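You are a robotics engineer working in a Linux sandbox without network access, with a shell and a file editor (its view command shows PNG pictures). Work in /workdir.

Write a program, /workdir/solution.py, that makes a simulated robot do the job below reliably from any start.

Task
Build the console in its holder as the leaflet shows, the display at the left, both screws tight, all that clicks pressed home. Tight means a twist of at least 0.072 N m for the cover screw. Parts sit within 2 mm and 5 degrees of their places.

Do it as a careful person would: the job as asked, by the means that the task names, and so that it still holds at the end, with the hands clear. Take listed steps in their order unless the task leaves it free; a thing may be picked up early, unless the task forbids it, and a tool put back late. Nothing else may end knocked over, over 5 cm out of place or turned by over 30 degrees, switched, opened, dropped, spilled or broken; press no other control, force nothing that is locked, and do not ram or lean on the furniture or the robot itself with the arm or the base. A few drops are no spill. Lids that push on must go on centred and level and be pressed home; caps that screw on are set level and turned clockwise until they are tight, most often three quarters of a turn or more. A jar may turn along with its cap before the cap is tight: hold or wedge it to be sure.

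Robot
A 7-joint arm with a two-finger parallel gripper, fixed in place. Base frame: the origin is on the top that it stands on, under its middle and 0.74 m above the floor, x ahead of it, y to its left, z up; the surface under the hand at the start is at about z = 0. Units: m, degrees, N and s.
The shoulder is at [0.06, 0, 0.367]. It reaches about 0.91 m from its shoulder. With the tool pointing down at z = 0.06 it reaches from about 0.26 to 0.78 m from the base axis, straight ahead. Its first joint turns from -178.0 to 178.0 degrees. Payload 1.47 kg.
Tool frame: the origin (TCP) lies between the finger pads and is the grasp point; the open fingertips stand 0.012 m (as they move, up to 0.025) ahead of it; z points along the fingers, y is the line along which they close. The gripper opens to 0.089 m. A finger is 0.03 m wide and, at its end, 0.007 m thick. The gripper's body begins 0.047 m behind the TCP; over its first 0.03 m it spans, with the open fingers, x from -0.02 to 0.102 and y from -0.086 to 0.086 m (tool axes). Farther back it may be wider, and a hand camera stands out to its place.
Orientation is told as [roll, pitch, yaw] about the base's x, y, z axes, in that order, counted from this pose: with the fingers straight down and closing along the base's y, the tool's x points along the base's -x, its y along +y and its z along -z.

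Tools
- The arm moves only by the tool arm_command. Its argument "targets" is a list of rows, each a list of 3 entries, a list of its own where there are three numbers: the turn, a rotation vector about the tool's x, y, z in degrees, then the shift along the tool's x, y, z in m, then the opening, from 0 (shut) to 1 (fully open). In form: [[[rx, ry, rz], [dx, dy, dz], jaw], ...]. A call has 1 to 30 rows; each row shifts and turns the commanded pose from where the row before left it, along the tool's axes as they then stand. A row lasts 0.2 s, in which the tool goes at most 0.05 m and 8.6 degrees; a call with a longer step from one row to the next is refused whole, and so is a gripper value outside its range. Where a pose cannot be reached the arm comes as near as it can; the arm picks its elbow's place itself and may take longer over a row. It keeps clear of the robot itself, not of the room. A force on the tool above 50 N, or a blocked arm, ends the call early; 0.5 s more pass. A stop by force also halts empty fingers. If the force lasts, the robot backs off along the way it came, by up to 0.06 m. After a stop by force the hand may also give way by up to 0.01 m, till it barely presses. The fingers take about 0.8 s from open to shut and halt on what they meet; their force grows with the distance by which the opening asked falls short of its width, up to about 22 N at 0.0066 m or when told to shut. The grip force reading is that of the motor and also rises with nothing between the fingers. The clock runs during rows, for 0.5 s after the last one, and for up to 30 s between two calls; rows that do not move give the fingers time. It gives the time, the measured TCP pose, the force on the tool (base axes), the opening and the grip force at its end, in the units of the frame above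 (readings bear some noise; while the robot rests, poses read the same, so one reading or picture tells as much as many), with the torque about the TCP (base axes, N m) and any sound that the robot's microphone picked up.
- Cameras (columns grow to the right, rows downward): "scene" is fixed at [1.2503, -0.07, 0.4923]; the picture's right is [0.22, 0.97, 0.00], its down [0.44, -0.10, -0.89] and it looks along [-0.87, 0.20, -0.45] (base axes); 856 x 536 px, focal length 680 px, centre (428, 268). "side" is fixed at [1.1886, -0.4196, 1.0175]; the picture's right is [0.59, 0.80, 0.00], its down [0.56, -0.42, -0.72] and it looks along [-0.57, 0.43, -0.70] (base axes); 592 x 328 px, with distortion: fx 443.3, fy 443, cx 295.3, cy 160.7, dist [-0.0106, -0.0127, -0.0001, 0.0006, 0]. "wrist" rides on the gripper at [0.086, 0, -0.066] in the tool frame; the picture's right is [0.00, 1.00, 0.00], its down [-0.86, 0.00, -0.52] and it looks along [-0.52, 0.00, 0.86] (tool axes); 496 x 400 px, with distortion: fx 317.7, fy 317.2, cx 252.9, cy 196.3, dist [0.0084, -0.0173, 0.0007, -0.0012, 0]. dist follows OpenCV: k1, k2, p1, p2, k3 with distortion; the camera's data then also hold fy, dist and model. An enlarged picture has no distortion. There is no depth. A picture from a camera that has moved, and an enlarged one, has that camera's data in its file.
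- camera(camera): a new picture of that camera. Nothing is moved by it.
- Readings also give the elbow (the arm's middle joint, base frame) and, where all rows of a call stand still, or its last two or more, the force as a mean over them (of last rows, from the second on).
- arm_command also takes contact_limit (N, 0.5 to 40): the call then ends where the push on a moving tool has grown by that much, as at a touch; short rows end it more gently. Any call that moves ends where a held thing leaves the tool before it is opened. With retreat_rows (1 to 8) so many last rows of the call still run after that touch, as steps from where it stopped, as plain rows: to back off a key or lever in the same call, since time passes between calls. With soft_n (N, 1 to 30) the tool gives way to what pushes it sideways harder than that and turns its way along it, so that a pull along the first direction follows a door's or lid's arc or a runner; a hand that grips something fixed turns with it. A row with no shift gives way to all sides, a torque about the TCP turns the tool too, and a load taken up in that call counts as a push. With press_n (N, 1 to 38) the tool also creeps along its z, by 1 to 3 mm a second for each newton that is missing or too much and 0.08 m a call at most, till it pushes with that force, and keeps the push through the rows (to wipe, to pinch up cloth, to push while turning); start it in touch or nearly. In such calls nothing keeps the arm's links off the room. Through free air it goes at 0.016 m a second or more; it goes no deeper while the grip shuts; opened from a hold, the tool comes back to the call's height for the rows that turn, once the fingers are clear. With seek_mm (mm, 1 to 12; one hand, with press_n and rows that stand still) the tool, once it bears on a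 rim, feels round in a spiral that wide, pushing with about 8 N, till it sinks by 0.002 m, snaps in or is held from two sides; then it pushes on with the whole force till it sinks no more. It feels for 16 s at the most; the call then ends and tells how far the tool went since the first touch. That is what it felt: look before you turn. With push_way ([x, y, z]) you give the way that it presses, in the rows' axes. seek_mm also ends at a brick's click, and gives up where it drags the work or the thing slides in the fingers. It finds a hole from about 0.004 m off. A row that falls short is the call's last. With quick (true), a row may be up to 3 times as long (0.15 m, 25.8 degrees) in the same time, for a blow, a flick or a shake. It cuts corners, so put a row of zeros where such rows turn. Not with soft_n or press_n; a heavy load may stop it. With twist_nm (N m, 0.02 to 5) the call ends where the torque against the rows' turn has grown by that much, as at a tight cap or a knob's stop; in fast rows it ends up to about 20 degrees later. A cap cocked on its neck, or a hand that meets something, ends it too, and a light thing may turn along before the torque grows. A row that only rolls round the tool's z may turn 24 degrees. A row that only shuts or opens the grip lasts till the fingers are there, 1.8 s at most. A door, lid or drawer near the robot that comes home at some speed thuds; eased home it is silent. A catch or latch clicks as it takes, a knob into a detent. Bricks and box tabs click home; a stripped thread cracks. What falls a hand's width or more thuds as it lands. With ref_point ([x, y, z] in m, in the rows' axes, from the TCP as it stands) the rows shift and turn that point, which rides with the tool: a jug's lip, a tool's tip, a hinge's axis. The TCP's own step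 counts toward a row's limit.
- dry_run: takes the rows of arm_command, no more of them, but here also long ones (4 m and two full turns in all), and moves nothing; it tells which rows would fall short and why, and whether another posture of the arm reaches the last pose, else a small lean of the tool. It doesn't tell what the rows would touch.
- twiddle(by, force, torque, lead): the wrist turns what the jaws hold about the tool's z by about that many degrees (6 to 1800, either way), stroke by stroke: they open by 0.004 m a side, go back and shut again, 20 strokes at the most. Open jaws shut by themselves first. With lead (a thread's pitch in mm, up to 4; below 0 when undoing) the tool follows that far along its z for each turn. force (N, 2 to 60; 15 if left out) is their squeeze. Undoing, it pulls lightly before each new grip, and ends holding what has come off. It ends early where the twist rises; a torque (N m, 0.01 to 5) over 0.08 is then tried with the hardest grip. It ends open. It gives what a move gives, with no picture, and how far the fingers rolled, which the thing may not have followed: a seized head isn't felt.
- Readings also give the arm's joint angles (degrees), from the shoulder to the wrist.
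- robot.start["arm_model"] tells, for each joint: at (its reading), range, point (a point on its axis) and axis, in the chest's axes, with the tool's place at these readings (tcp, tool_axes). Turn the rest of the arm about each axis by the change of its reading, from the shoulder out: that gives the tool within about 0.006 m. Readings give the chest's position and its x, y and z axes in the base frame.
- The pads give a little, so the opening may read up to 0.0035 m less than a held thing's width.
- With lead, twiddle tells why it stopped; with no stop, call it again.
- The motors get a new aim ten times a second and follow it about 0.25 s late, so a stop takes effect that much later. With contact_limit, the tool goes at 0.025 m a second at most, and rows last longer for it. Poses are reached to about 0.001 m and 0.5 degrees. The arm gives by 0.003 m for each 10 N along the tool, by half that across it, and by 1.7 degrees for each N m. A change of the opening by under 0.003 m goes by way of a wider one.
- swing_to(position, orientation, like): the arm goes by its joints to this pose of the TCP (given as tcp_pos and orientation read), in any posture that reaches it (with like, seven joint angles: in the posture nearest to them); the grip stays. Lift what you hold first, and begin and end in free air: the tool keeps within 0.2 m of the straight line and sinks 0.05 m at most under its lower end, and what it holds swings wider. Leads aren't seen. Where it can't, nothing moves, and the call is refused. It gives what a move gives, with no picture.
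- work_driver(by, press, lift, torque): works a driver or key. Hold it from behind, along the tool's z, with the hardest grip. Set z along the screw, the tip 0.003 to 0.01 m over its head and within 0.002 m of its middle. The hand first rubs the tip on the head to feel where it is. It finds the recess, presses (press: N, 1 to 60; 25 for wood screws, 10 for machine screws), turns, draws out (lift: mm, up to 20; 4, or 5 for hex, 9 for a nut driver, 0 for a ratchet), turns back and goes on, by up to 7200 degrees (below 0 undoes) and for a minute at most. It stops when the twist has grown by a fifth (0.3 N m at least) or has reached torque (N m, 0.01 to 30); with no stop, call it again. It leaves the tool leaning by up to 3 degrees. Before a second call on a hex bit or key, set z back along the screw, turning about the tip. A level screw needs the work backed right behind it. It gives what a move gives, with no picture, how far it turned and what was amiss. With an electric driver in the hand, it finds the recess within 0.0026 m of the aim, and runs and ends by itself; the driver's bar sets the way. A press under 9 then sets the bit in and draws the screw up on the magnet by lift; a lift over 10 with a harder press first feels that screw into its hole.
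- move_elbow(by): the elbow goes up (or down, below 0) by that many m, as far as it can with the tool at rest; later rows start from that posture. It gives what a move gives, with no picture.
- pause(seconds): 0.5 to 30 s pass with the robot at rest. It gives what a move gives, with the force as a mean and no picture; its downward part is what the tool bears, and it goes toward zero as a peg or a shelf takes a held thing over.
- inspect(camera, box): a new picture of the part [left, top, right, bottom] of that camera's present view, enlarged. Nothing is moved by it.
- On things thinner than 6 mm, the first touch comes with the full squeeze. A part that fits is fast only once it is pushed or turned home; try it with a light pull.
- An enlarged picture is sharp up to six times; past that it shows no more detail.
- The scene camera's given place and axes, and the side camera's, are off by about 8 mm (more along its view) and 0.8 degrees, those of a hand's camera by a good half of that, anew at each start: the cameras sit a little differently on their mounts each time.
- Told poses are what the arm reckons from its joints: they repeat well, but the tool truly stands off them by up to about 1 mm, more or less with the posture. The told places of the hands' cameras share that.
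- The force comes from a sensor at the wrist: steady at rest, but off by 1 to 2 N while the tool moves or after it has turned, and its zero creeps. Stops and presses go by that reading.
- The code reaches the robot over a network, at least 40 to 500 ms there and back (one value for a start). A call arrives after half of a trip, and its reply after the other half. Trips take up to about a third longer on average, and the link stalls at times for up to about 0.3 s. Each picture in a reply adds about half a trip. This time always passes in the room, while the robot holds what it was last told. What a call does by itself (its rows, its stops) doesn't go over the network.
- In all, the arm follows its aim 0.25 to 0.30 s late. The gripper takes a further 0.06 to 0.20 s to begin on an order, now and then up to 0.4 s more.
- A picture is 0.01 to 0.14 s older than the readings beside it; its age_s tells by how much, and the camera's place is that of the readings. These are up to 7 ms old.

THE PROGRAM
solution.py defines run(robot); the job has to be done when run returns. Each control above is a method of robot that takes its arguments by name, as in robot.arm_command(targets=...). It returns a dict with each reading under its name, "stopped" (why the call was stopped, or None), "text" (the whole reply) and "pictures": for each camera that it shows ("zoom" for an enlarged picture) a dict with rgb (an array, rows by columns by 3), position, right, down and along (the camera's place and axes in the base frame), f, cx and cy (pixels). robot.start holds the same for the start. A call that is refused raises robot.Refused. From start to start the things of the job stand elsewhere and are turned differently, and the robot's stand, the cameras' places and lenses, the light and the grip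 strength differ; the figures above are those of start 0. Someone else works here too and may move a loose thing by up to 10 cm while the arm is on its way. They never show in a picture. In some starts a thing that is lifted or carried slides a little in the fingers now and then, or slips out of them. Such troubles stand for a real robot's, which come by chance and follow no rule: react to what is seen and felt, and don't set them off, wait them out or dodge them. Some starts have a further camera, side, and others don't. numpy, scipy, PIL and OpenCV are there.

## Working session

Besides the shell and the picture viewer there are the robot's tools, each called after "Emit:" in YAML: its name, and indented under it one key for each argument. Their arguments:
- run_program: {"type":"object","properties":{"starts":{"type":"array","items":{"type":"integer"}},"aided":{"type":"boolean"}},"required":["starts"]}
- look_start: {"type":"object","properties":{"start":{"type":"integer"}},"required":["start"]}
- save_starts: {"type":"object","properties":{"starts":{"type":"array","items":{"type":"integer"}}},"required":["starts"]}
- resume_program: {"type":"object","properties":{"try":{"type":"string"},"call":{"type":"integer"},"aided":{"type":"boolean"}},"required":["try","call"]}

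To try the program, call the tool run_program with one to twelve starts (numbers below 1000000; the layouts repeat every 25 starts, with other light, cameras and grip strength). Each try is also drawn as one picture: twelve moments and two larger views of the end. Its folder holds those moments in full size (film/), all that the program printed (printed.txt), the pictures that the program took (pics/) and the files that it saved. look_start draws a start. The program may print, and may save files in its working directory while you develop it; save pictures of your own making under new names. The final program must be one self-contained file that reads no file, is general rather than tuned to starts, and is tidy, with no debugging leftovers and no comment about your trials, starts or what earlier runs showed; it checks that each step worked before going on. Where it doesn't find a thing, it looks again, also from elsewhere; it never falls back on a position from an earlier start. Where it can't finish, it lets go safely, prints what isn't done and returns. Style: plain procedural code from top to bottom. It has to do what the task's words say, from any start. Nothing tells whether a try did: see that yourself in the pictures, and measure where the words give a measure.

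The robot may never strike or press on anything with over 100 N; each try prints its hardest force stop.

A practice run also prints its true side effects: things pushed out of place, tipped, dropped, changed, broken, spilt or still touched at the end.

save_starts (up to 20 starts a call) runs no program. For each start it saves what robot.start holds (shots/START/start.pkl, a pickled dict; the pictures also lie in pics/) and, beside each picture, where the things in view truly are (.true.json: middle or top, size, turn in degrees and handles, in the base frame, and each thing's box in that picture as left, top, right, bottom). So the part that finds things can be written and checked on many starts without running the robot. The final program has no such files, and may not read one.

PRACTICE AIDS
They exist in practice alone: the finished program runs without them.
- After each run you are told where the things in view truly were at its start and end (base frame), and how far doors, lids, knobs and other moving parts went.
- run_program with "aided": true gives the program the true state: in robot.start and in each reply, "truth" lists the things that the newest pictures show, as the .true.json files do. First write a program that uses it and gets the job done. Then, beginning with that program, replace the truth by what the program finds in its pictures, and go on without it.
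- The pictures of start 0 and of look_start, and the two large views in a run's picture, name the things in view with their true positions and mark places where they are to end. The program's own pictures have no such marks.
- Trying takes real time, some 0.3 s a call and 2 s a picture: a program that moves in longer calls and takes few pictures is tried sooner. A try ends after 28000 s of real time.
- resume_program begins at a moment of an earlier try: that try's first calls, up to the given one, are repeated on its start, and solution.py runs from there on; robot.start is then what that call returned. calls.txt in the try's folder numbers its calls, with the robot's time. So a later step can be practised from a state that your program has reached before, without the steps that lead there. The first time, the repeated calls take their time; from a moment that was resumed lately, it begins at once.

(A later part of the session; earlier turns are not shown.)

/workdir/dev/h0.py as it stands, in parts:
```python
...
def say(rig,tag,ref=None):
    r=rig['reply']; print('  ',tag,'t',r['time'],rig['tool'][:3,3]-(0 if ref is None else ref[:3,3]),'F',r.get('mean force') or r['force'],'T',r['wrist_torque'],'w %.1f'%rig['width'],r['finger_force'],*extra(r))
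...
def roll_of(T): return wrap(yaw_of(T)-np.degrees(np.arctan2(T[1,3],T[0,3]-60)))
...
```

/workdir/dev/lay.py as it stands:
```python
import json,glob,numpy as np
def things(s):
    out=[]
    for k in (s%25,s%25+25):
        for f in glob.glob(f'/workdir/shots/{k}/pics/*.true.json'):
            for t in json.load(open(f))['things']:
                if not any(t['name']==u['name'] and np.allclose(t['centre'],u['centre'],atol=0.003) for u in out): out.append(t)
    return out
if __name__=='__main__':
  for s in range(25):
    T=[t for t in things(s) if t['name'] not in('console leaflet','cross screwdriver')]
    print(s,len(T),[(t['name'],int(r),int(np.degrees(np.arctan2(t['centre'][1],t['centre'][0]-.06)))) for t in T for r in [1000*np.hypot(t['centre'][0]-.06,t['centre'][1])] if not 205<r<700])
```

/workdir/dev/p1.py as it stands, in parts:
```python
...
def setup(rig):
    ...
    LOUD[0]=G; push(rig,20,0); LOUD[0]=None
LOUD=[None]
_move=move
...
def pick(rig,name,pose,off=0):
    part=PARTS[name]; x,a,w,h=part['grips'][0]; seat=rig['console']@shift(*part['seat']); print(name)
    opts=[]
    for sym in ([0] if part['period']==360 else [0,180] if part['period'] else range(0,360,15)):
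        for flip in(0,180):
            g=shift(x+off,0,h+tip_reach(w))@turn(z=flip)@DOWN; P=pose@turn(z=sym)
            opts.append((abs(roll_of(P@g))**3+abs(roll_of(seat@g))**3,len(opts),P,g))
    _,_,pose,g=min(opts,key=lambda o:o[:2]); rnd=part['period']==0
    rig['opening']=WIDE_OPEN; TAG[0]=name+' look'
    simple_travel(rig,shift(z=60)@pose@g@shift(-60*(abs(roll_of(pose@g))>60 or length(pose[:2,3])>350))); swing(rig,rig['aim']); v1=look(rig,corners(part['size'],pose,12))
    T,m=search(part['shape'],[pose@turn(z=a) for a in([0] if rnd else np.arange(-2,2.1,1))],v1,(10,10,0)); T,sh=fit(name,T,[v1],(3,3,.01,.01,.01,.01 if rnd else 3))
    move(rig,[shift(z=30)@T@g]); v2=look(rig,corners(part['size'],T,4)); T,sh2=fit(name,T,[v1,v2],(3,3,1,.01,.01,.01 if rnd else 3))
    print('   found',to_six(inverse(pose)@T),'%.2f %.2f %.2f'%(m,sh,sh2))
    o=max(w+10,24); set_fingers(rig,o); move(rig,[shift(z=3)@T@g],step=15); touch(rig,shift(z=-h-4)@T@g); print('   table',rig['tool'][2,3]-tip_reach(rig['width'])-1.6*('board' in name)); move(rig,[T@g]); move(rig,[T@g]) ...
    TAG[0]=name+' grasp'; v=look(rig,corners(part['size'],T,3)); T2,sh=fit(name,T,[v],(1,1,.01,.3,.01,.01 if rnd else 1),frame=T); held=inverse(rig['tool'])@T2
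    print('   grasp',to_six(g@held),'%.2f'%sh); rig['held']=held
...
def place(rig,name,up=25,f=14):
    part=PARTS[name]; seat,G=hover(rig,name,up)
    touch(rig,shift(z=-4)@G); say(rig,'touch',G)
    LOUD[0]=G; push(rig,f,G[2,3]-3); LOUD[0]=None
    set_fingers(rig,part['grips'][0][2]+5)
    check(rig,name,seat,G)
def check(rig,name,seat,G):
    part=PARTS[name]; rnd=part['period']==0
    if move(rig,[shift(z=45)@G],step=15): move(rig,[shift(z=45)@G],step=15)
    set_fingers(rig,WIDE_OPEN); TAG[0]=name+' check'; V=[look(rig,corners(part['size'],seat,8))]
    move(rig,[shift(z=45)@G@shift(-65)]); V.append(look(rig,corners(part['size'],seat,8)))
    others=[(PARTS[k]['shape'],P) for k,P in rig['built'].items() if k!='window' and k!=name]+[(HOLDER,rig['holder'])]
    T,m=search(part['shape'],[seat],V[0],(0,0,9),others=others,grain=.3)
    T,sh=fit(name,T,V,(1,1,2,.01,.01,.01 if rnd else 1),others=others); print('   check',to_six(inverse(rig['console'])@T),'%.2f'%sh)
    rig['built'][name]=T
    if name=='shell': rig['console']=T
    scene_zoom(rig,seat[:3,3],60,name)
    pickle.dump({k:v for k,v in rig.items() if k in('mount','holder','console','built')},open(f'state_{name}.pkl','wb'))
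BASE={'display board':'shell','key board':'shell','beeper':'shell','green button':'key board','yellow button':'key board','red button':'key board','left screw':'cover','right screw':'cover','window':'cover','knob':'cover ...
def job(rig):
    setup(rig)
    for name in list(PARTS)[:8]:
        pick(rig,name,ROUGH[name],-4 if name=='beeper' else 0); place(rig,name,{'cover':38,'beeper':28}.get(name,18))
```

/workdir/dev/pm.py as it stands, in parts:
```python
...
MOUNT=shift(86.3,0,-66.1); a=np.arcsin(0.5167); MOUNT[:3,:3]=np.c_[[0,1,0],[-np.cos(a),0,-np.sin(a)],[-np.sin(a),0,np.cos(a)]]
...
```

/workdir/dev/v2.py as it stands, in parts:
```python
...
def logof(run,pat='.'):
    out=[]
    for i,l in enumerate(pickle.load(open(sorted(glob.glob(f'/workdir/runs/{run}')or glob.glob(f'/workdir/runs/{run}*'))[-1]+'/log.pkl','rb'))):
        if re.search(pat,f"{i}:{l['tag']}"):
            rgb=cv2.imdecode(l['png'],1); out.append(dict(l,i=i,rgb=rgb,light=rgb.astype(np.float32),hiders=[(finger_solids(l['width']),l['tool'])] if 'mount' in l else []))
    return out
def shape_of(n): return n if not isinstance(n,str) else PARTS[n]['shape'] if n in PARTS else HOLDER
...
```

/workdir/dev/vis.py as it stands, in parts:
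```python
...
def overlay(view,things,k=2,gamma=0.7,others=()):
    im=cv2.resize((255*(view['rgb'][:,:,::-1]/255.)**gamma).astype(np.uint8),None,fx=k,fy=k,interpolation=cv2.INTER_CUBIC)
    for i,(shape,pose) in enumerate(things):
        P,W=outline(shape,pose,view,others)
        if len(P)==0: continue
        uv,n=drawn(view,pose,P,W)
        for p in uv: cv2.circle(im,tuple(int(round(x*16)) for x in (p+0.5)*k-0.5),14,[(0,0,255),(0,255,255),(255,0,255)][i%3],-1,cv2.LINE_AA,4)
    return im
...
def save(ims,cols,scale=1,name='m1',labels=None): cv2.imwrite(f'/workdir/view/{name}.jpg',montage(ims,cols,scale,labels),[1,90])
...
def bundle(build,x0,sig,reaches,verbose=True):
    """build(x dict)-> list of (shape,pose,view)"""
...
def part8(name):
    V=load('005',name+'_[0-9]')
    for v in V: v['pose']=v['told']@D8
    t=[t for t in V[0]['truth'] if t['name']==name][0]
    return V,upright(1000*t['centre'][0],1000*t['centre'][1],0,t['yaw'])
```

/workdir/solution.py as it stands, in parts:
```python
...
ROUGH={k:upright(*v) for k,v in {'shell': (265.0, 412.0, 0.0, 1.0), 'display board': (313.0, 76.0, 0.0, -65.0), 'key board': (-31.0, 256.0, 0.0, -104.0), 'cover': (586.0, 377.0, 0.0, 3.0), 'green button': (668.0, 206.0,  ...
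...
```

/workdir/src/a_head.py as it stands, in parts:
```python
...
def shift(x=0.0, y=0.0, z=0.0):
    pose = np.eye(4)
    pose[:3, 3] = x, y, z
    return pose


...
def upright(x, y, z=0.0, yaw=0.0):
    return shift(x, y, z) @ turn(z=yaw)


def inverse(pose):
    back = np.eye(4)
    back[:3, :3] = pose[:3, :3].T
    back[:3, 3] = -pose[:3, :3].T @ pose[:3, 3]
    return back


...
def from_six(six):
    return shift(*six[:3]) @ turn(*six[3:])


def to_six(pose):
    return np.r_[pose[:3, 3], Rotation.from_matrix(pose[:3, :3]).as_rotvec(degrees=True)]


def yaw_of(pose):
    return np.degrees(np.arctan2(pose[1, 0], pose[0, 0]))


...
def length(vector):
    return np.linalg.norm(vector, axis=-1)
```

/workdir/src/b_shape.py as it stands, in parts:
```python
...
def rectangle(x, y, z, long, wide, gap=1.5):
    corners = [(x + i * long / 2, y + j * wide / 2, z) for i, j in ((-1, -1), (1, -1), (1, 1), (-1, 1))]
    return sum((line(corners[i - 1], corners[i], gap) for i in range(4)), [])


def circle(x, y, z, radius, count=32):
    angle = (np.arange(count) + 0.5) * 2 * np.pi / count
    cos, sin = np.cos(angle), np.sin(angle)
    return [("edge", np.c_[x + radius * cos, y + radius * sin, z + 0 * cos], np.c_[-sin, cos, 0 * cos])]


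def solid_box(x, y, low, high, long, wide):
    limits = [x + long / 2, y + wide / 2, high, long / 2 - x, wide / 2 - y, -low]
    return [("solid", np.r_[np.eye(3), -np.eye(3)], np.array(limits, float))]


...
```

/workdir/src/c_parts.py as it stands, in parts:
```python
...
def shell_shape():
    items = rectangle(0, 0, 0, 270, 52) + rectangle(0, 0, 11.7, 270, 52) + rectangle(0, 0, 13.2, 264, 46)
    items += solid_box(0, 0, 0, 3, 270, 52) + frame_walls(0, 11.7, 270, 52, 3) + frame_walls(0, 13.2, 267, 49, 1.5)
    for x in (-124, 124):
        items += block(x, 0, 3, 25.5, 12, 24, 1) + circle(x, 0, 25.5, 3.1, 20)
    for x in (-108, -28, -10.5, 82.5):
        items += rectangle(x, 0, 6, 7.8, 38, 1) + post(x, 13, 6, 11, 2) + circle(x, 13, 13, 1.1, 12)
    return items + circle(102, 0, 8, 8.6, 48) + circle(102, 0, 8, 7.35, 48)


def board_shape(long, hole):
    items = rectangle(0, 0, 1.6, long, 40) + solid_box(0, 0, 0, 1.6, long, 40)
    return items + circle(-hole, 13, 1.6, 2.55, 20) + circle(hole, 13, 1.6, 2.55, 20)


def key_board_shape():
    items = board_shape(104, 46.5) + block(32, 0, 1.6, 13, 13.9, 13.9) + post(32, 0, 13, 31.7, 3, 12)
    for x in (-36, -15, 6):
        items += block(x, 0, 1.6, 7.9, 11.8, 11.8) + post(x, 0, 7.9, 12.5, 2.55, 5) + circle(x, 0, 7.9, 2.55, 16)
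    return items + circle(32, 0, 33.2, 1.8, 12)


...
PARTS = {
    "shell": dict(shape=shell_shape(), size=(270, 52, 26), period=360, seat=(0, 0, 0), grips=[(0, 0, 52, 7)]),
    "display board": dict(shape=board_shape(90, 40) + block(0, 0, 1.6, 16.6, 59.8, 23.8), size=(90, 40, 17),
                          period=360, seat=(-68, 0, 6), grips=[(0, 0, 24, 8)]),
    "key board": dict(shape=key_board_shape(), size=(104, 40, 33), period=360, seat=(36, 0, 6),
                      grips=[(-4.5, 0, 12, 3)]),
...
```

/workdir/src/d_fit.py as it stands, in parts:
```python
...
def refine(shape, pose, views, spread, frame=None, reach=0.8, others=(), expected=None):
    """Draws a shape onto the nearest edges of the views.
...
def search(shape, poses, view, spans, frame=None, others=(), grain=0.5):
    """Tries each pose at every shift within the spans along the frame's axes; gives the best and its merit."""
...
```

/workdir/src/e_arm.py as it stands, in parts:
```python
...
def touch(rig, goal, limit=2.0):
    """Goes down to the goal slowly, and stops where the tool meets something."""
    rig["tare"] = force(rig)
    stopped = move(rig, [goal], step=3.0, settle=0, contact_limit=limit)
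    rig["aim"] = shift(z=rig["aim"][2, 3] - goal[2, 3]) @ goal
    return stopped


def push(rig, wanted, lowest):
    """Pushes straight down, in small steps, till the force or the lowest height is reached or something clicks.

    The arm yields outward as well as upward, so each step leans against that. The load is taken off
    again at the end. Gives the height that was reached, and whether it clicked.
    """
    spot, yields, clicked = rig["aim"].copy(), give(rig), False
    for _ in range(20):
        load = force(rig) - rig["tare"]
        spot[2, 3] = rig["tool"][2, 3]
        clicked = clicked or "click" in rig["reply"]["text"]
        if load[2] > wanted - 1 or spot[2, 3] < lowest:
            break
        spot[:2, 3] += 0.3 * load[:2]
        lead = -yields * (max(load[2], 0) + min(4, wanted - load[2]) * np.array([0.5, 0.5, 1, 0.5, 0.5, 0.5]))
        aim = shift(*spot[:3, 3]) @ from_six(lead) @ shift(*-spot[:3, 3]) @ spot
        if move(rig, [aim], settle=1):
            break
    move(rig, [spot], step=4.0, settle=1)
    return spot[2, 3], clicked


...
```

View /workdir/view/m1.jpg

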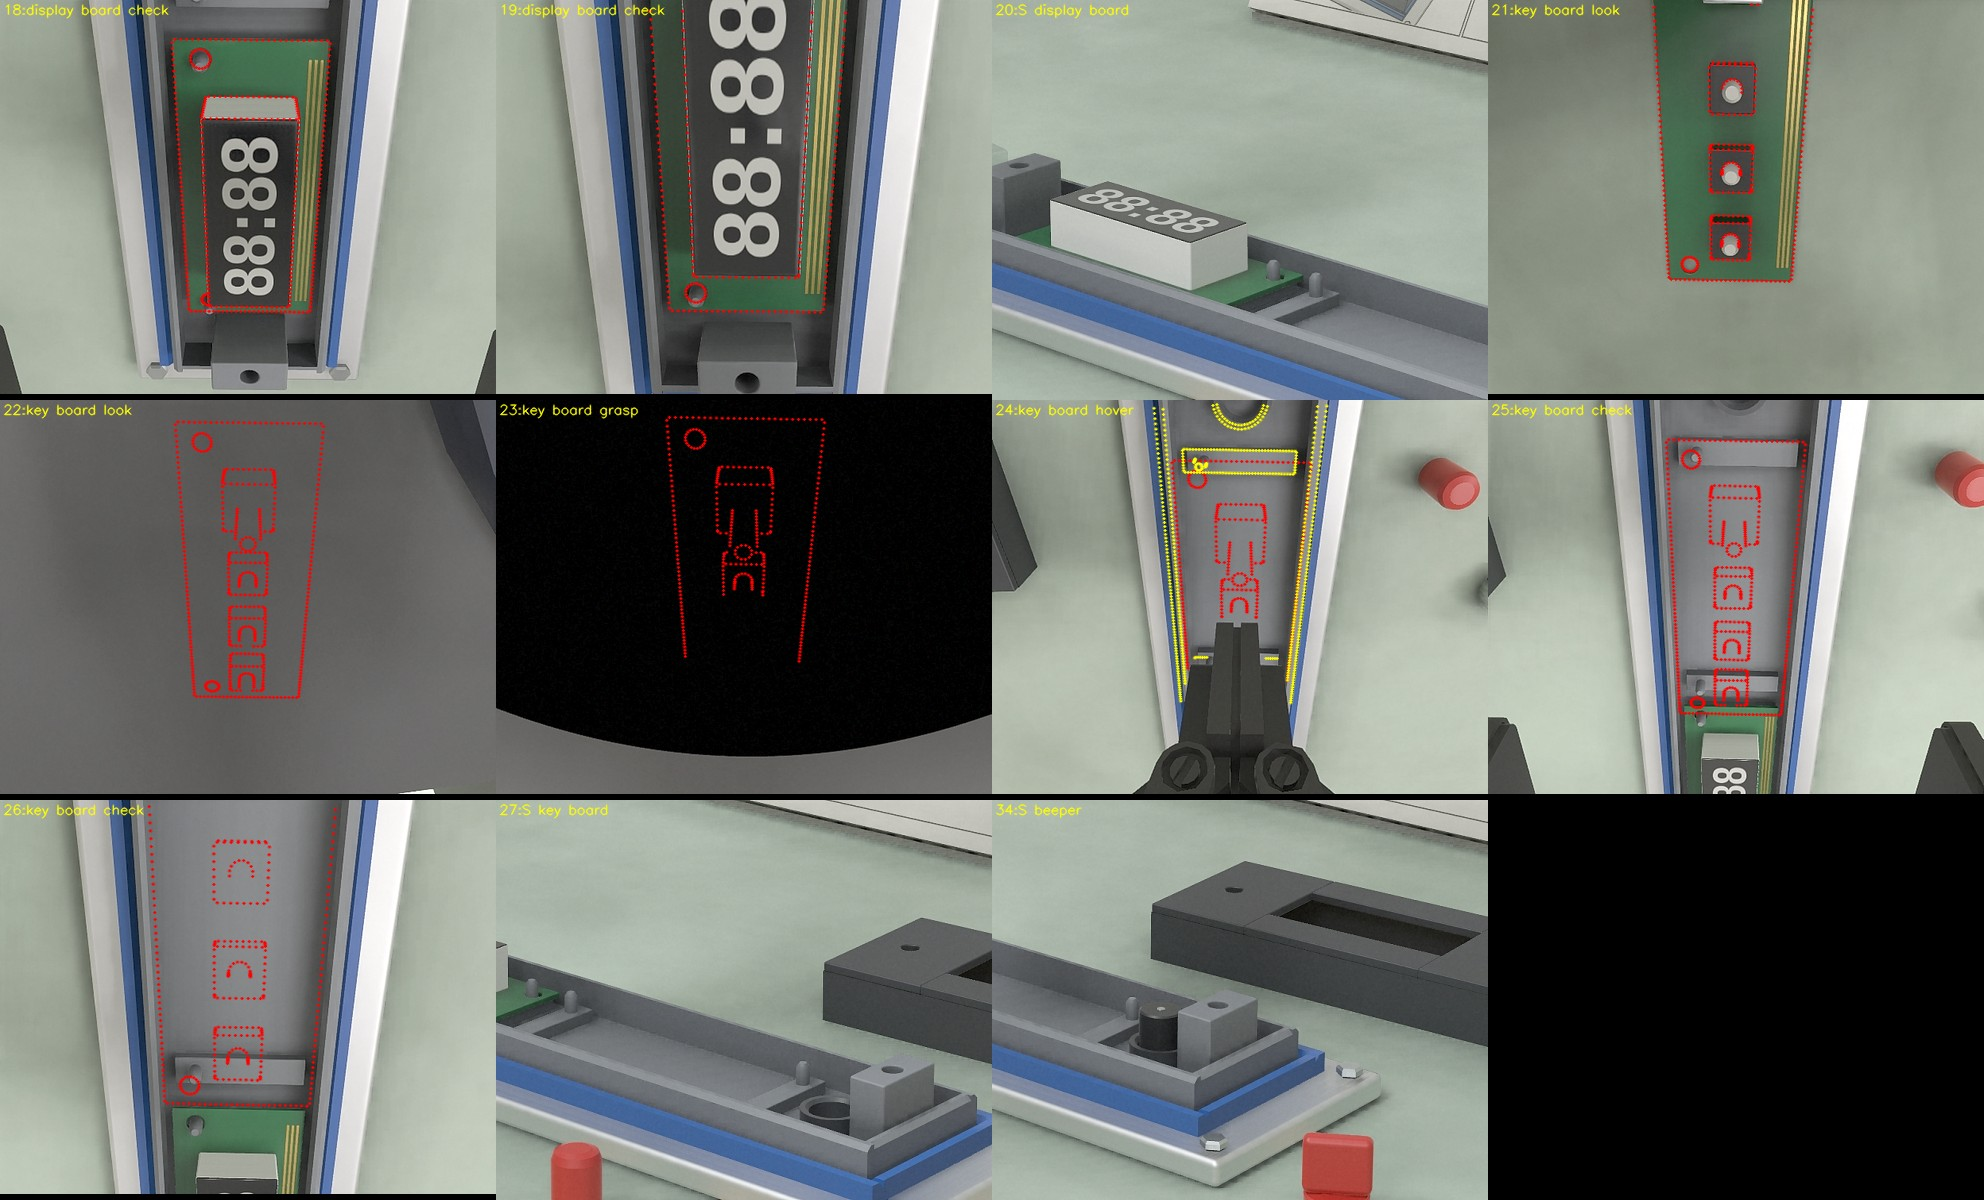

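```bash
cd /workdir && cat > dev/t9.py <<'EOF'
exec(open('/workdir/dev/pm.py').read()); JJ=J
exec(open('/workdir/dev/v2.py').read())
D8=from_six([-.53,.99,-4.68,-.10,.19,-.03])
N={'console shell':('shell',-.13),'console cover':('cover',.04),'display board':('display board',-.4),'red button':('red button',0),'beeper':('beeper',-.2)}
for name,fn,d in JJ:
    if not re.search(sys.argv[1],name): continue
    d=dict(d)
    d.update({'console shell':dict(W=52.2,t=3,h=13.3,c=1.5,bz=25.5,br=3.1,pa=-108,pb=-28,pc=-11,pd=82,qo=8.6,qi=7.35),'console cover':dict(L=276.6,W=58.6,wx=-68,wl=66,ba=0,bb=21,kx=68,tx=101),'key board':dict(sa=-36,sb=-15,kx=32,kz=13,tz=14,hx=46.5)}.get(name,{}))
    V,T0=part8(name); x0=dict(d,yaw=yaw_of(T0),_x=T0[0,3],_y=T0[1,3],z=.3); sig={'*':1.5,'z':.05}
    Ts=[]
    for i,v in enumerate(V):
        T,m=search(fn(d),[T0],v,(5,5,0),grain=0.4); T,sh=refine(fn(d),T,[v],(3,3,.001,.001,.001,.001)); Ts.append(T[:2,3])
    x0['_x'],x0['_y']=np.median(Ts,0)
    for i,v in enumerate(V):
        for k in 'xyz': x0[f'_{k}{i}']=0; sig[f'_{k}{i}']=.05
    W=[]
    if name in N:
        n,z=N[name]; W=logof('009',n+' look'); T=W[1]['fits'][0][1]; x0.update(_X=T[0,3],_Y=T[1,3],_A=yaw_of(T),Z=z)
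    def build(p):
        s=fn(p); return [(s,upright(p['_x']+p[f'_x{i}'],p['_y']+p[f'_y{i}'],p['z']+p[f'_z{i}'],p['yaw']),v) for i,v in enumerate(V)]+[(s,upright(p['_X'],p['_Y'],p['Z'],p['_A']),v) for v in W]
    print(name); p=bundle(build,x0,sig,[1.5,1,1,.7,.7,.5,.5,.35,.35])
    print('   per view',np.std([[p[f'_{k}{i}'] for k in 'xyz'] for i in range(len(V))],0))
EOF
(python dev/t9.py 'shell|button|beeper|knob' > /tmp/a.txt &  python dev/t9.py 'cover|board|tag|window'; wait; cat /tmp/a.txt)
```

```text
console cover
rms 0.103 inl 0.85 L=276.56 W=58.69 h=19.70 wx=-68.13 wl=66.07 ww=27.76 ba=-0.20 bb=20.82 bc=41.70 br=7.79 kx=67.94 kr=4.37 sx=123.95 sr=3.08 tx=100.92 tz=24.78 to=11.99 ti=10.30 yaw=41.06 z=0.31 Z=-0.72
   per view [0.09 0.1  0.07]
key board
rms 0.085 inl 0.85 t=2.22 L=103.60 W=39.85 hx=46.30 hy=12.88 hr=2.49 sa=-35.83 sb=-14.89 sc=6.05 sz=8.42 sw=11.70 tz=14.57 tr=2.57 tr2=1.65 kx=32.01 kz=13.46 kw=13.80 az=33.67 ar=3.00 ar2=1.79 yaw=-93.87 z=0.30
   per view [0.16 0.14 0.06]
display board
rms 0.083 inl 0.89 t=1.59 L=90.21 W=39.89 hx=39.97 hy=12.93 hr=2.51 dx=-0.03 dy=-0.07 dz=16.65 dl=59.59 dw=23.60 yaw=-57.66 z=0.30 Z=-1.52
   per view [0.01 0.14 0.1 ]
safety tag
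rms 0.095 inl 0.76 r=8.88 z1=7.62 z2=22.79 l=18.09 w=5.79 yaw=58.02 z=0.34
   per view [0.04 0.09 0.03]
display window
rms 0.108 inl 0.53 l=64.43 w=26.63 z1=3.22 z2=9.87 L=71.24 W=33.54 yaw=57.55 z=0.53
   per view [0.29 0.13 0.05]
console shell
rms 0.111 inl 0.76 L=270.42 W=52.07 t=3.09 h=14.41 c=1.54 cz=1.46 bx=124.25 fl=3.44 bz=26.27 bl=11.73 bw=23.85 br=2.98 pa=-108.25 pb=-28.16 pc=-11.20 pd=82.08 py=12.97 rz=7.18 rl=7.76 rw=37.74 pz=13.90 pr=1.98 pr2=1.06 qx=101.94 qz=6.55(±0.2) qo=8.38 qi=7.76 yaw=48.18 z=0.36 Z=-1.76
   per view [0.18 0.28 0.11]
red button
rms 0.073 inl 0.84 r=6.97 z1=18.27 z2=20.44 r2=6.19 z3=21.25 r3=3.98 yaw=143.00(±1.5) z=0.35 Z=-1.47
   per view [0.08 0.18 0.05]
beeper
rms 0.060 inl 0.92 r=6.46 z1=15.98 z2=15.97 r2=6.49 z3=16.66 r3=1.18 yaw=130.00(±1.5) z=0.40 Z=-1.12
   per view [0.08 0.06 0.04]
speed knob
rms 0.122 inl 0.63 r=11.58 z1=15.00(±1.5) z2=15.51 r2=11.54 yaw=4.00(±1.5) z=0.35
   per view [0.03 0.08 0.02]
```

```bash
cd /workdir && cat > dev/t10.py <<'EOF'
exec(open('/workdir/dev/pm.py').read())
exec(open('/workdir/dev/v2.py').read())
for v in logof('009','holder|look|check'):
    T=v['told']@inverse(MOUNT); s=''
    if v['fits']:
        n,P=v['fits'][0]; P2,sh=refine(shape_of(n),P,[v],(5,5,5,.01,.01,.3)); s=f'{to_six(inverse(P)@P2)[:3]} z={P2[2,3]:.2f} {sh:.2f}'
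    print(v['tag'].ljust(20),T[:3,3]-v['tool'][:3,3],Rotation.from_matrix(v['tool'][:3,:3].T@T[:3,:3]).as_rotvec(degrees=True),s)
EOF
python dev/t10.py
```

```text
holder               [-1.81 -0.34 -0.02] [-0.06  0.08  0.07] [-0.   -0.    0.01] z=8.08 0.86
holder               [-1.51 -0.72  0.01] [-0.01  0.09  0.01] [-0.1   0.05  0.09] z=7.76 0.98
holder               [-1.5  -0.53  0.28] [-0.03  0.08 -0.01] [ 0.07 -0.12  0.18] z=7.85 0.99
holder               [-1.55 -0.52  0.35] [-0.06 -0.07  0.06] [ 0.08 -0.12 -0.14] z=7.53 0.99
holder               [-1.6  -0.68  0.46] [-0.12 -0.07  0.05] [-0.36 -0.12 -0.32] z=7.35 0.99
shell look           [-1.36 -0.51 -0.09] [-0.08  0.09  0.03] [-0.14  0.14 -0.23] z=-1.01 0.95
shell look           [-1.55 -0.44 -0.02] [-0.05  0.01  0.06] [ 0.03 -0.08  0.07] z=-0.72 0.94
shell check          [-1.34 -0.23  0.29] [-0.04  0.04  0.09] [-0.3  -0.09  0.04] z=11.56 0.71
shell check          [-1.33 -0.51  0.08] [-0.02  0.05  0.09] [0.12 0.15 0.2 ] z=11.72 0.77
display board look   [-1.1  -0.51 -0.23] [0.08 0.09 0.08] [-0.05 -0.04 -0.01] z=-1.97 0.99
display board look   [-1.51 -0.57 -0.  ] [0.05 0.1  0.07] [0.14 0.04 0.1 ] z=-1.85 0.94
display board check  [-1.28 -0.63 -0.05] [-0.02  0.   -0.01] [-0.08  0.05 -0.09] z=13.21 0.95
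display board check  [-1.18 -0.43  0.05] [-0.02  0.   -0.  ] [ 0.33 -0.16  0.09] z=13.40 0.97
key board look       [-1.38 -0.68  0.38] [0.1  0.05 0.  ] [-0.01  0.   -0.06] z=-1.86 0.98
key board look       [-1.64 -0.91  0.05] [ 0.03 -0.03  0.01] [ 0.27 -0.05  0.53] z=-1.27 0.11
key board check      [-1.3  -0.42  0.16] [-0.06  0.06  0.02] [ 0.26 -0.13  1.06] z=26.92 0.38
key board check      [-1.3  -0.4   0.06] [-0.05  0.06  0.02] [-0.3  -0.22  1.32] z=27.18 0.31
beeper look          [-2.14 -0.86  0.37] [-0.07 -0.04  0.1 ] [-0.03 -0.1  -0.45] z=-0.74 0.96
beeper look          [-1.82 -0.26  0.33] [-0.09 -0.02  0.03] [-0.64  0.05 -0.91] z=-1.20 1.00
beeper check         [-1.38 -0.96  0.38] [-0.02  0.08  0.04] [0.27 0.01 0.45] z=10.69 0.89
beeper check         [-1.65 -0.24 -0.15] [-0.    0.    0.04] [ 0.45 -0.53  0.78] z=11.03 0.99
green button look    [-1.53 -0.48  0.02] [-0.05 -0.01  0.06] [ 0.06 -0.39  0.41] z=-0.34 0.98
green button look    [-1.32 -1.06 -0.15] [-0.11  0.07  0.06] [0.01 0.   0.02] z=-0.73 0.98
green button check   [-1.38 -0.42 -0.22] [0.   0.08 0.07] [-1.44 -0.05 -2.57] z=29.71 0.32
green button check   [-1.07 -0.47 -0.02] [0.   0.08 0.04] [-0.18  0.22 -2.16] z=30.12 0.36
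yellow button look   [-1.47 -0.38  0.06] [-0.02  0.06  0.09] [ 0.1  -0.07  0.65] z=-0.45 0.93
yellow button look   [-1.37 -0.63  0.07] [-0.04  0.05  0.08] [0.18 0.04 0.24] z=-0.85 0.98
yellow button check  [-1.23 -0.5   0.07] [-0.07  0.09  0.08] [-1.01 -0.02 -1.46] z=24.76 0.41
yellow button check  [-1.26 -0.58  0.2 ] [-0.05  0.06  0.08] [0.41 0.14 1.21] z=27.43 0.38
red button look      [-1.48 -0.73  0.23] [-0.06  0.05  0.07] [0.07 0.15 0.37] z=-0.49 0.99
red button look      [-1.66 -0.48 -0.08] [-0.11  0.05  0.07] [ 0.1  -0.06  0.14] z=-0.73 0.99
red button check     [-1.33 -0.46  0.15] [-0.1   0.03  0.07] [-2.87  0.11 -3.88] z=33.31 0.29
red button check     [-0.93 -0.4  -0.05] [-0.08  0.03  0.09] [-0.18  0.25 -1.17] z=36.02 0.37
cover look           [-1.45 -0.55 -0.01] [-0.04  0.07  0.07] [ 0.08 -0.11 -0.02] z=-1.00 0.97
cover look           [-1.21 -0.7   0.44] [-0.11  0.04  0.03] [-0.22  0.04 -0.12] z=-1.10 0.97
cover check          [-1.48 -0.58  0.33] [-0.04  0.05  0.07] [-0.09  0.   -0.16] z=15.71 0.98
cover check          [-1.27 -0.5  -0.08] [-0.03  0.05  0.06] [ 0.01 -0.02  0.12] z=15.99 0.96
```

```bash
cd /workdir && cat > dev/t11.py <<'EOF'
exec(open('/workdir/dev/pm.py').read()); JJ={n:(f,d) for n,f,d in J}
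exec(open('/workdir/dev/v2.py').read())
ims=[]
for name,n in(('display board','display board'),('red button','red button'),('red button','green button'),('beeper','beeper'),('console cover','cover')):
    fn,d=JJ[name]; d=dict(d); d.update({'console cover':dict(L=276.6,W=58.6,wx=-68,wl=66,ba=0,bb=21,kx=68,tx=101)}.get(name,{}))
    W=logof('009',n+' (look|grasp)'); T=W[1]['fits'][0][1]; x0=dict(d,_X=T[0,3],_Y=T[1,3],_A=yaw_of(T),Z=T[2,3],gy=0,ga=0)
    def build(p):
        s=fn(p); P=upright(p['_X'],p['_Y'],p['Z'],p['_A']); return [(s,P,W[0]),(s,P,W[1]),(s,P@upright(0,p['gy'],0,p['ga']),W[2])]
    print(n); p=bundle(build,x0,{'*':1.5,'t':.01,'h':1},[1,1,.7,.7,.5,.5,.35,.35])
    if n in('display board','red button'): ims+=[overlay(v,[(s,T)],2) for s,T,v in build(p)]
save(ims,3,.7)
EOF
python dev/t11.py; python - <<'EOF'
import sys; sys.path.insert(0,'/workdir/dev')
from lay import things
import collections
c=collections.Counter((t['name'],tuple(t['size']),tuple(t['foot_top_z'])) for s in range(25) for t in things(s))
for k in sorted(c): print(k,c[k])
EOF
```

```text
display board
rms 0.077 inl 0.91 t=1.60 L=90.71 W=40.04 hx=40.16 hy=13.00 hr=2.54 dx=-0.25 dy=-0.05 dz=16.38 dl=59.98 dw=23.76 Z=-2.01 gy=-0.19 ga=-0.17
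red button
rms 0.077 inl 0.85 r=7.00 z1=17.55 z2=19.78 r2=6.21 z3=20.60 r3=3.99 Z=-0.66 gy=0.12 ga=0.00(±1.5)
green button
rms 0.103 inl 0.73 r=6.99 z1=17.58 z2=19.87 r2=6.25 z3=20.68 r3=4.00 Z=-0.80 gy=0.14 ga=0.00(±1.5)
beeper
rms 0.068 inl 0.90 r=6.47 z1=14.95 z2=15.55 r2=6.01 z3=15.66 r3=1.16 Z=-0.21 gy=0.07 ga=-0.00(±1.5)
cover
rms 0.138 inl 0.91 L=276.22(±0.9) W=58.83 h=19.97(±0.8) wx=-67.91(±0.5) wl=65.75 ww=27.57 ba=-0.16(±0.5) bb=20.89(±0.5) bc=41.76(±0.5) br=7.75 kx=67.61(±0.5) kr=4.52 sx=123.88(±0.5) sr=2.88 tx=101.00(±1.5) tz=25.00(±1.5) to=12.00(±1.5) ti=10.30(±1.5) Z=-1.04(±0.8) gy=0.10 ga=-0.03
('beeper', (0.013, 0.013, 0.016), (0.0, 0.016)) 25
('console cover', (0.277, 0.059, 0.025), (0.0, 0.025)) 25
('console leaflet', (0.42, 0.193, 0.265), (0.0, 0.265)) 13
('console shell', (0.27, 0.052, 0.026), (0.0, 0.026)) 25
('cover screw', (0.009, 0.009, 0.018), (0.0, 0.018)) 36
('cover screw', (0.009, 0.009, 0.018), (0.008, 0.026)) 9
('cross screwdriver', (0.204, 0.034, 0.031), (0.0, 0.031)) 11
('display board', (0.09, 0.04, 0.017), (0.0, 0.017)) 25
('display window', (0.072, 0.034, 0.01), (0.0, 0.01)) 25
('green button', (0.014, 0.014, 0.021), (0.0, 0.021)) 25
('key board', (0.104, 0.04, 0.033), (0.0, 0.033)) 25
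('red button', (0.014, 0.014, 0.021), (0.0, 0.021)) 25
('safety tag', (0.019, 0.018, 0.024), (0.0, 0.024)) 25
('speed knob', (0.024, 0.024, 0.016), (0.0, 0.016)) 25
('yellow button', (0.014, 0.014, 0.021), (0.0, 0.021)) 25
```

View /workdir/view/m1.jpg

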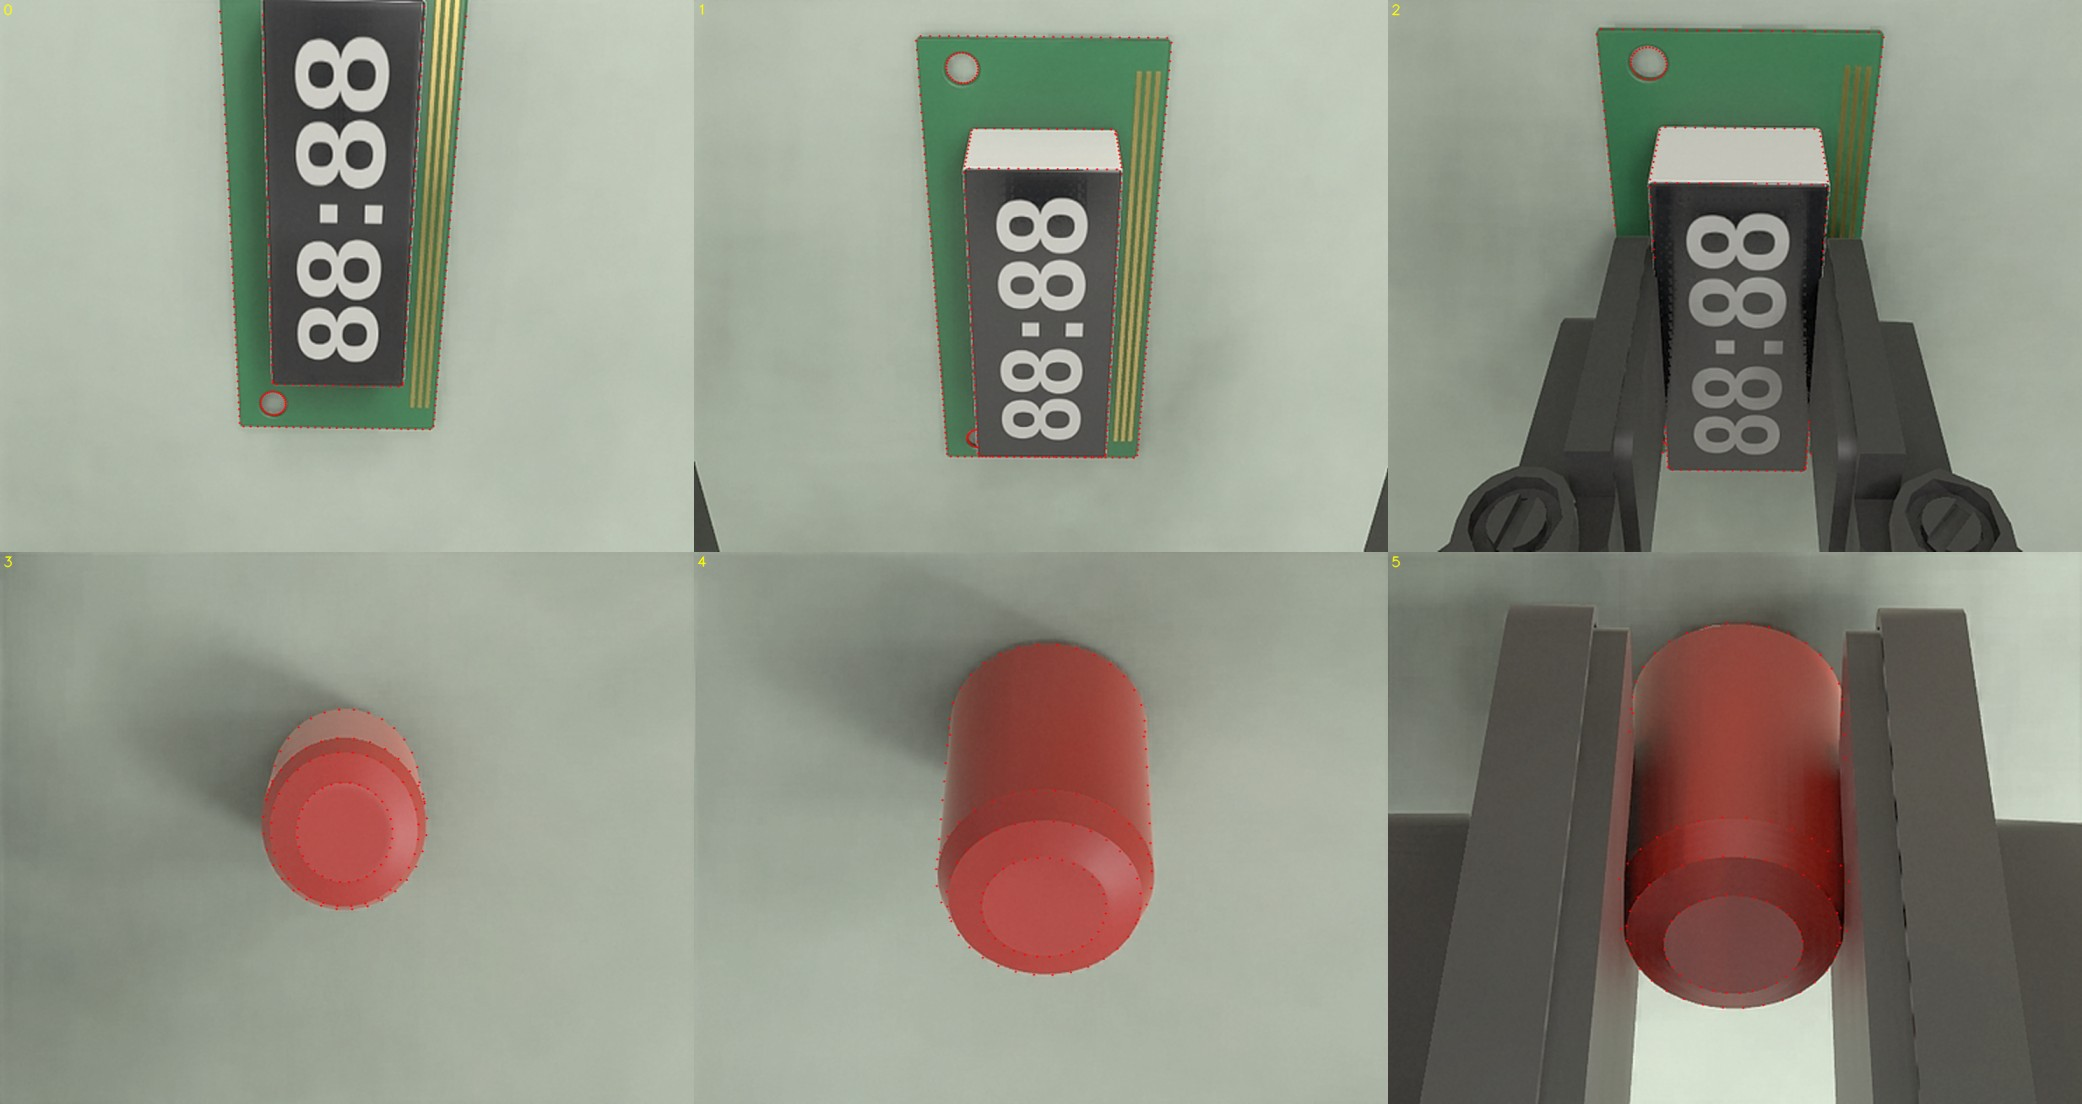

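```bash
cd /workdir && python - <<'EOF'
s=open('src/c_parts.py').read()
s=s.replace('''def board_shape(long, hole):
    items = rectangle(0, 0, 1.6, long, 40) + solid_box(0, 0, 0, 1.6, long, 40)
    return items + circle(-hole, 13, 1.6, 2.55, 20) + circle(hole, 13, 1.6, 2.55, 20)''','''def board_shape(long, *holes):
    items = rectangle(0, 0, 1.6, long, 40) + rectangle(0, 0, 0, long, 40) + solid_box(0, 0, 0, 1.6, long, 40)
    return items + sum((circle(x, 13, 1.6, 2.55, 20) for x in holes), [])''').replace('board_shape(104, 46.5)','board_shape(104, -47, 46)').replace('board_shape(90, 40)','board_shape(90, -40, 40)').replace('(-108, -28, -10.5, 82.5)','(-108, -28, -11, 82)')
open('src/c_parts.py','w').write(s)
s=open('src/e_arm.py').read()
s=s.replace('"click" in rig["reply"]["text"]','"snap" in rig["reply"]["text"]')
open('src/e_arm.py','w').write(s)
s=open('dev/p1.py').read()
s=s.replace("opts.append((abs(roll_of(pose@g))**3","XX").replace("opts.append((abs(roll_of(P@g))**3+","opts.append((abs(roll_of(P@g))**3*(100 if length(P[:2,3])<330 else 1)+")
s=s.replace("    T,m=search(part['shape'],[seat],V[0],(0,0,9),others=others,grain=.3)\n","    T=shift(z=DEPTH[0])@seat\n")
s=s.replace("LOUD[0]=G; push(rig,f,G[2,3]-3); LOUD[0]=None","LOUD[0]=G; DEPTH[0]=push(rig,f,G[2,3]-7)[0]-G[2,3]; LOUD[0]=None").replace("LOUD=[None]","LOUD=[None]; DEPTH=[0]").replace("touch(rig,shift(z=-4)@G); say(rig,'touch',G)","touch(rig,shift(z=-7)@G); say(rig,'touch',G)")
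s=s[:s.index('def job')]+'''def job(rig):
    setup(rig)
    for name in PARTS:
        pick(rig,name,ROUGH[name],{'beeper':-4,'right screw':9}.get(name,0)); place(rig,name,{'cover':38,'beeper':28}.get(name,22),5 if 'screw' in name else 12)
'''
open('dev/p1.py','w').write(s)
EOF
python dev/mk.py 12 p1 >/dev/null
```

```text
(no output)
```

Emit:
run_program:
  starts: [12]
  aided: true

```text
start 12: the program ran to its end; ended at 532 s after 437 calls; force stops 0; side effects: none; picture: runs/010_start12/film.png
truly, at the start (base frame, m): console shell middle [0.265, 0.412, 0.013], turned 1.0 degrees; display board middle [0.313, 0.076, 0.008], turned -65.0 degrees; key board middle [-0.031, 0.256, 0.017], turned -104.0 degrees; console cover middle [0.586, 0.377, 0.013], turned 3.0 degrees; green button middle [0.668, 0.206, 0.011], turned -65.0 degrees; yellow button middle [0.477, 0.085, 0.011], turned -32.0 degrees; red button middle [0.494, 0.173, 0.011], turned -150.0 degrees; cover screw middle [0.525, 0.137, 0.009], turned 84.0 degrees; cover screw middle [0.616, 0.148, 0.009], turned -4.0 degrees; beeper middle [0.12, 0.35, 0.008], turned 32.0 degrees; display window middle [0.199, 0.277, 0.005], turned -102.0 degrees; speed knob middle [0.442, 0.127, 0.008], turned -131.0 degrees; safety tag middle [0.61, 0.215, 0.012], turned -148.0 degrees; console leaflet middle [0.349, 0.61, 0.133], turned 1.0 degrees
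truly, at the end (base frame, m): console shell middle [0.419, 0.25, 0.021], turned 0.0 degrees; display board middle [0.351, 0.251, 0.023], turned 0.0 degrees; key board middle [0.445, 0.243, 0.034], turned 0.0 degrees; console cover middle [0.415, 0.224, 0.033], turned -4.0 degrees; green button middle [0.427, 0.211, 0.015], turned 88.0 degrees; yellow button middle [0.442, 0.23, 0.028], turned -34.0 degrees; red button middle [0.463, 0.233, 0.027], turned -126.0 degrees; cover screw middle [0.543, 0.25, 0.037], turned -21.0 degrees; beeper middle [0.522, 0.25, 0.019], turned -45.0 degrees; display window middle [0.356, 0.173, 0.005], turned -174.0 degrees; speed knob middle [0.493, 0.333, 0.008], turned -162.0 degrees; safety tag middle [0.522, 0.261, 0.027], turned -172.0 degrees; cross screwdriver middle [0.702, 0.472, 0.015], turned -173.0 degrees; console leaflet middle [0.349, 0.61, 0.133], turned 1.0 degrees
   touch t 423.7 [-0.82  0.42 -6.76] F [0.2, 0.3, 0.7] T [0.0, -0.01, 0.0] w 8.8 28.0
       [-0.02  0.42 -6.86] [-1.3 -0.7  5.7] 8.8
       [ 0.08  0.32 -6.66] [0. 0. 1.] 8.8
   check [123.78  -0.68  22.55   0.    -0.     0.03] 0.00
window
   found [-0.91 -0.61 -2.26 -0.   -0.   -0.32] 0.40 0.63 0.79
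   table -0.12936926447850183
   shut t 448.3 [-0.21  0.41  0.14] F [0.04, -0.14, -0.02] T [0.01, 0.01, 0.0] w 34.0 27.6
   grasp [-0.03 -0.19 -0.14  0.14 -0.3   0.04] 0.57
   hover [-0.9   0.11  0.    0.33  1.22 -0.16] 0.80 free [0.22 0.24 1.19 0.33 0.45 0.06] 0.93
   target [ 0.22 -0.46  0.    0.    0.   -0.02] 0.51
   touch t 456.1 [0.56 0.8  3.27] F [0.0, 0.3, 1.2] T [-0.02, -0.04, 0.0] w 34.0 28.4 stopped in row 4: the force on the tool changed by as much a
       [0.56 0.7  2.87] [0.1 0.1 4.3] 34.0
       [0.46 0.7  2.67] [-0.3 -0.1  8.5] 34.0
       [0.46 0.6  2.57] [ 0.   0.2 10.6] 34.0
       [0.46 0.7  2.57] [-0.5 -0.2 12.8] 34.0
       [0.46 0.5  3.07] [-0.1  0.2  0.9] 34.0
   check [-67.77  -0.38  43.11   0.    -0.     0.05] 0.44
knob
   found [-0.32 -0.07 -0.99 -0.   -0.    0.  ] 0.35 0.75 0.71
   table -0.04409977215161831
   shut t 482.6 [ 0.18  0.08 -0.83] F [-0.02, -0.05, 0.0] T [0.01, -0.02, 0.0] w 23.5 27.7
   grasp [-0.35  0.1   0.83  0.14  0.1  -0.2 ] 0.73
   hover [ 0.17  0.05 -0.   -0.05 -0.17  0.  ] 0.68 free [-0.33  0.04 -0.45  0.17 -0.16  0.  ] 0.66
   target [ 0.01 -0.08  0.   -0.   -0.   -0.03] 0.46
   touch t 488.8 [0.3  0.12 2.61] F [0.1, 0.2, 0.7] T [-0.02, -0.01, 0.0] w 23.5 28.0 stopped in row 4: the force on the tool changed by as much a
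       [0.2  0.32 2.11] [0.2 0.9 3.4] 23.5
       [0.3  1.22 1.51] [-0.7  0.7  6.6] 23.5
       [0.3  1.22 1.21] [-0.2  0.4  9.8] 23.5
       [0.2  0.92 1.11] [0.8 1.2 9.5] 23.5
       [0.4  1.72 0.91] [-0.2 -0.3 11.5] 23.9
       [0.4  1.72 1.21] [0.  0.3 1.4] 23.9
   check [67.75  0.11 43.85  0.   -0.   -0.03] 0.28
safety tag
   found [-0.1  -0.26 -1.11 -0.    0.    0.26] 0.48 0.81 0.81
   table 0.17917061806148737
   shut t 517.0 [-0.35  0.07 -0.27] F [0.07, 0.04, -0.03] T [0.0, 0.0, 0.0] w 6.1 27.5
   grasp [-0.22 -0.37  0.27 -0.    0.    0.03] 0.70
   hover [-0.07 -0.   -0.    0.03  0.05  0.14] 0.85 free [-1.08  0.08 -1.38  0.04 -0.53 -0.04] 0.84
   target [ 0.38  0.3   0.    0.    0.   -0.06] 0.49
   touch t 523.7 [ 0.    0.13 -7.12] F [0.0, -0.1, 0.0] T [0.04, 0.0, 0.0] w 6.1 27.6
       [ 0.1   0.23 -6.82] [ 0.1  0.  -0.1] 6.1
   check [101.17   0.28  35.12   0.    -0.    -0.47] 0.33
```

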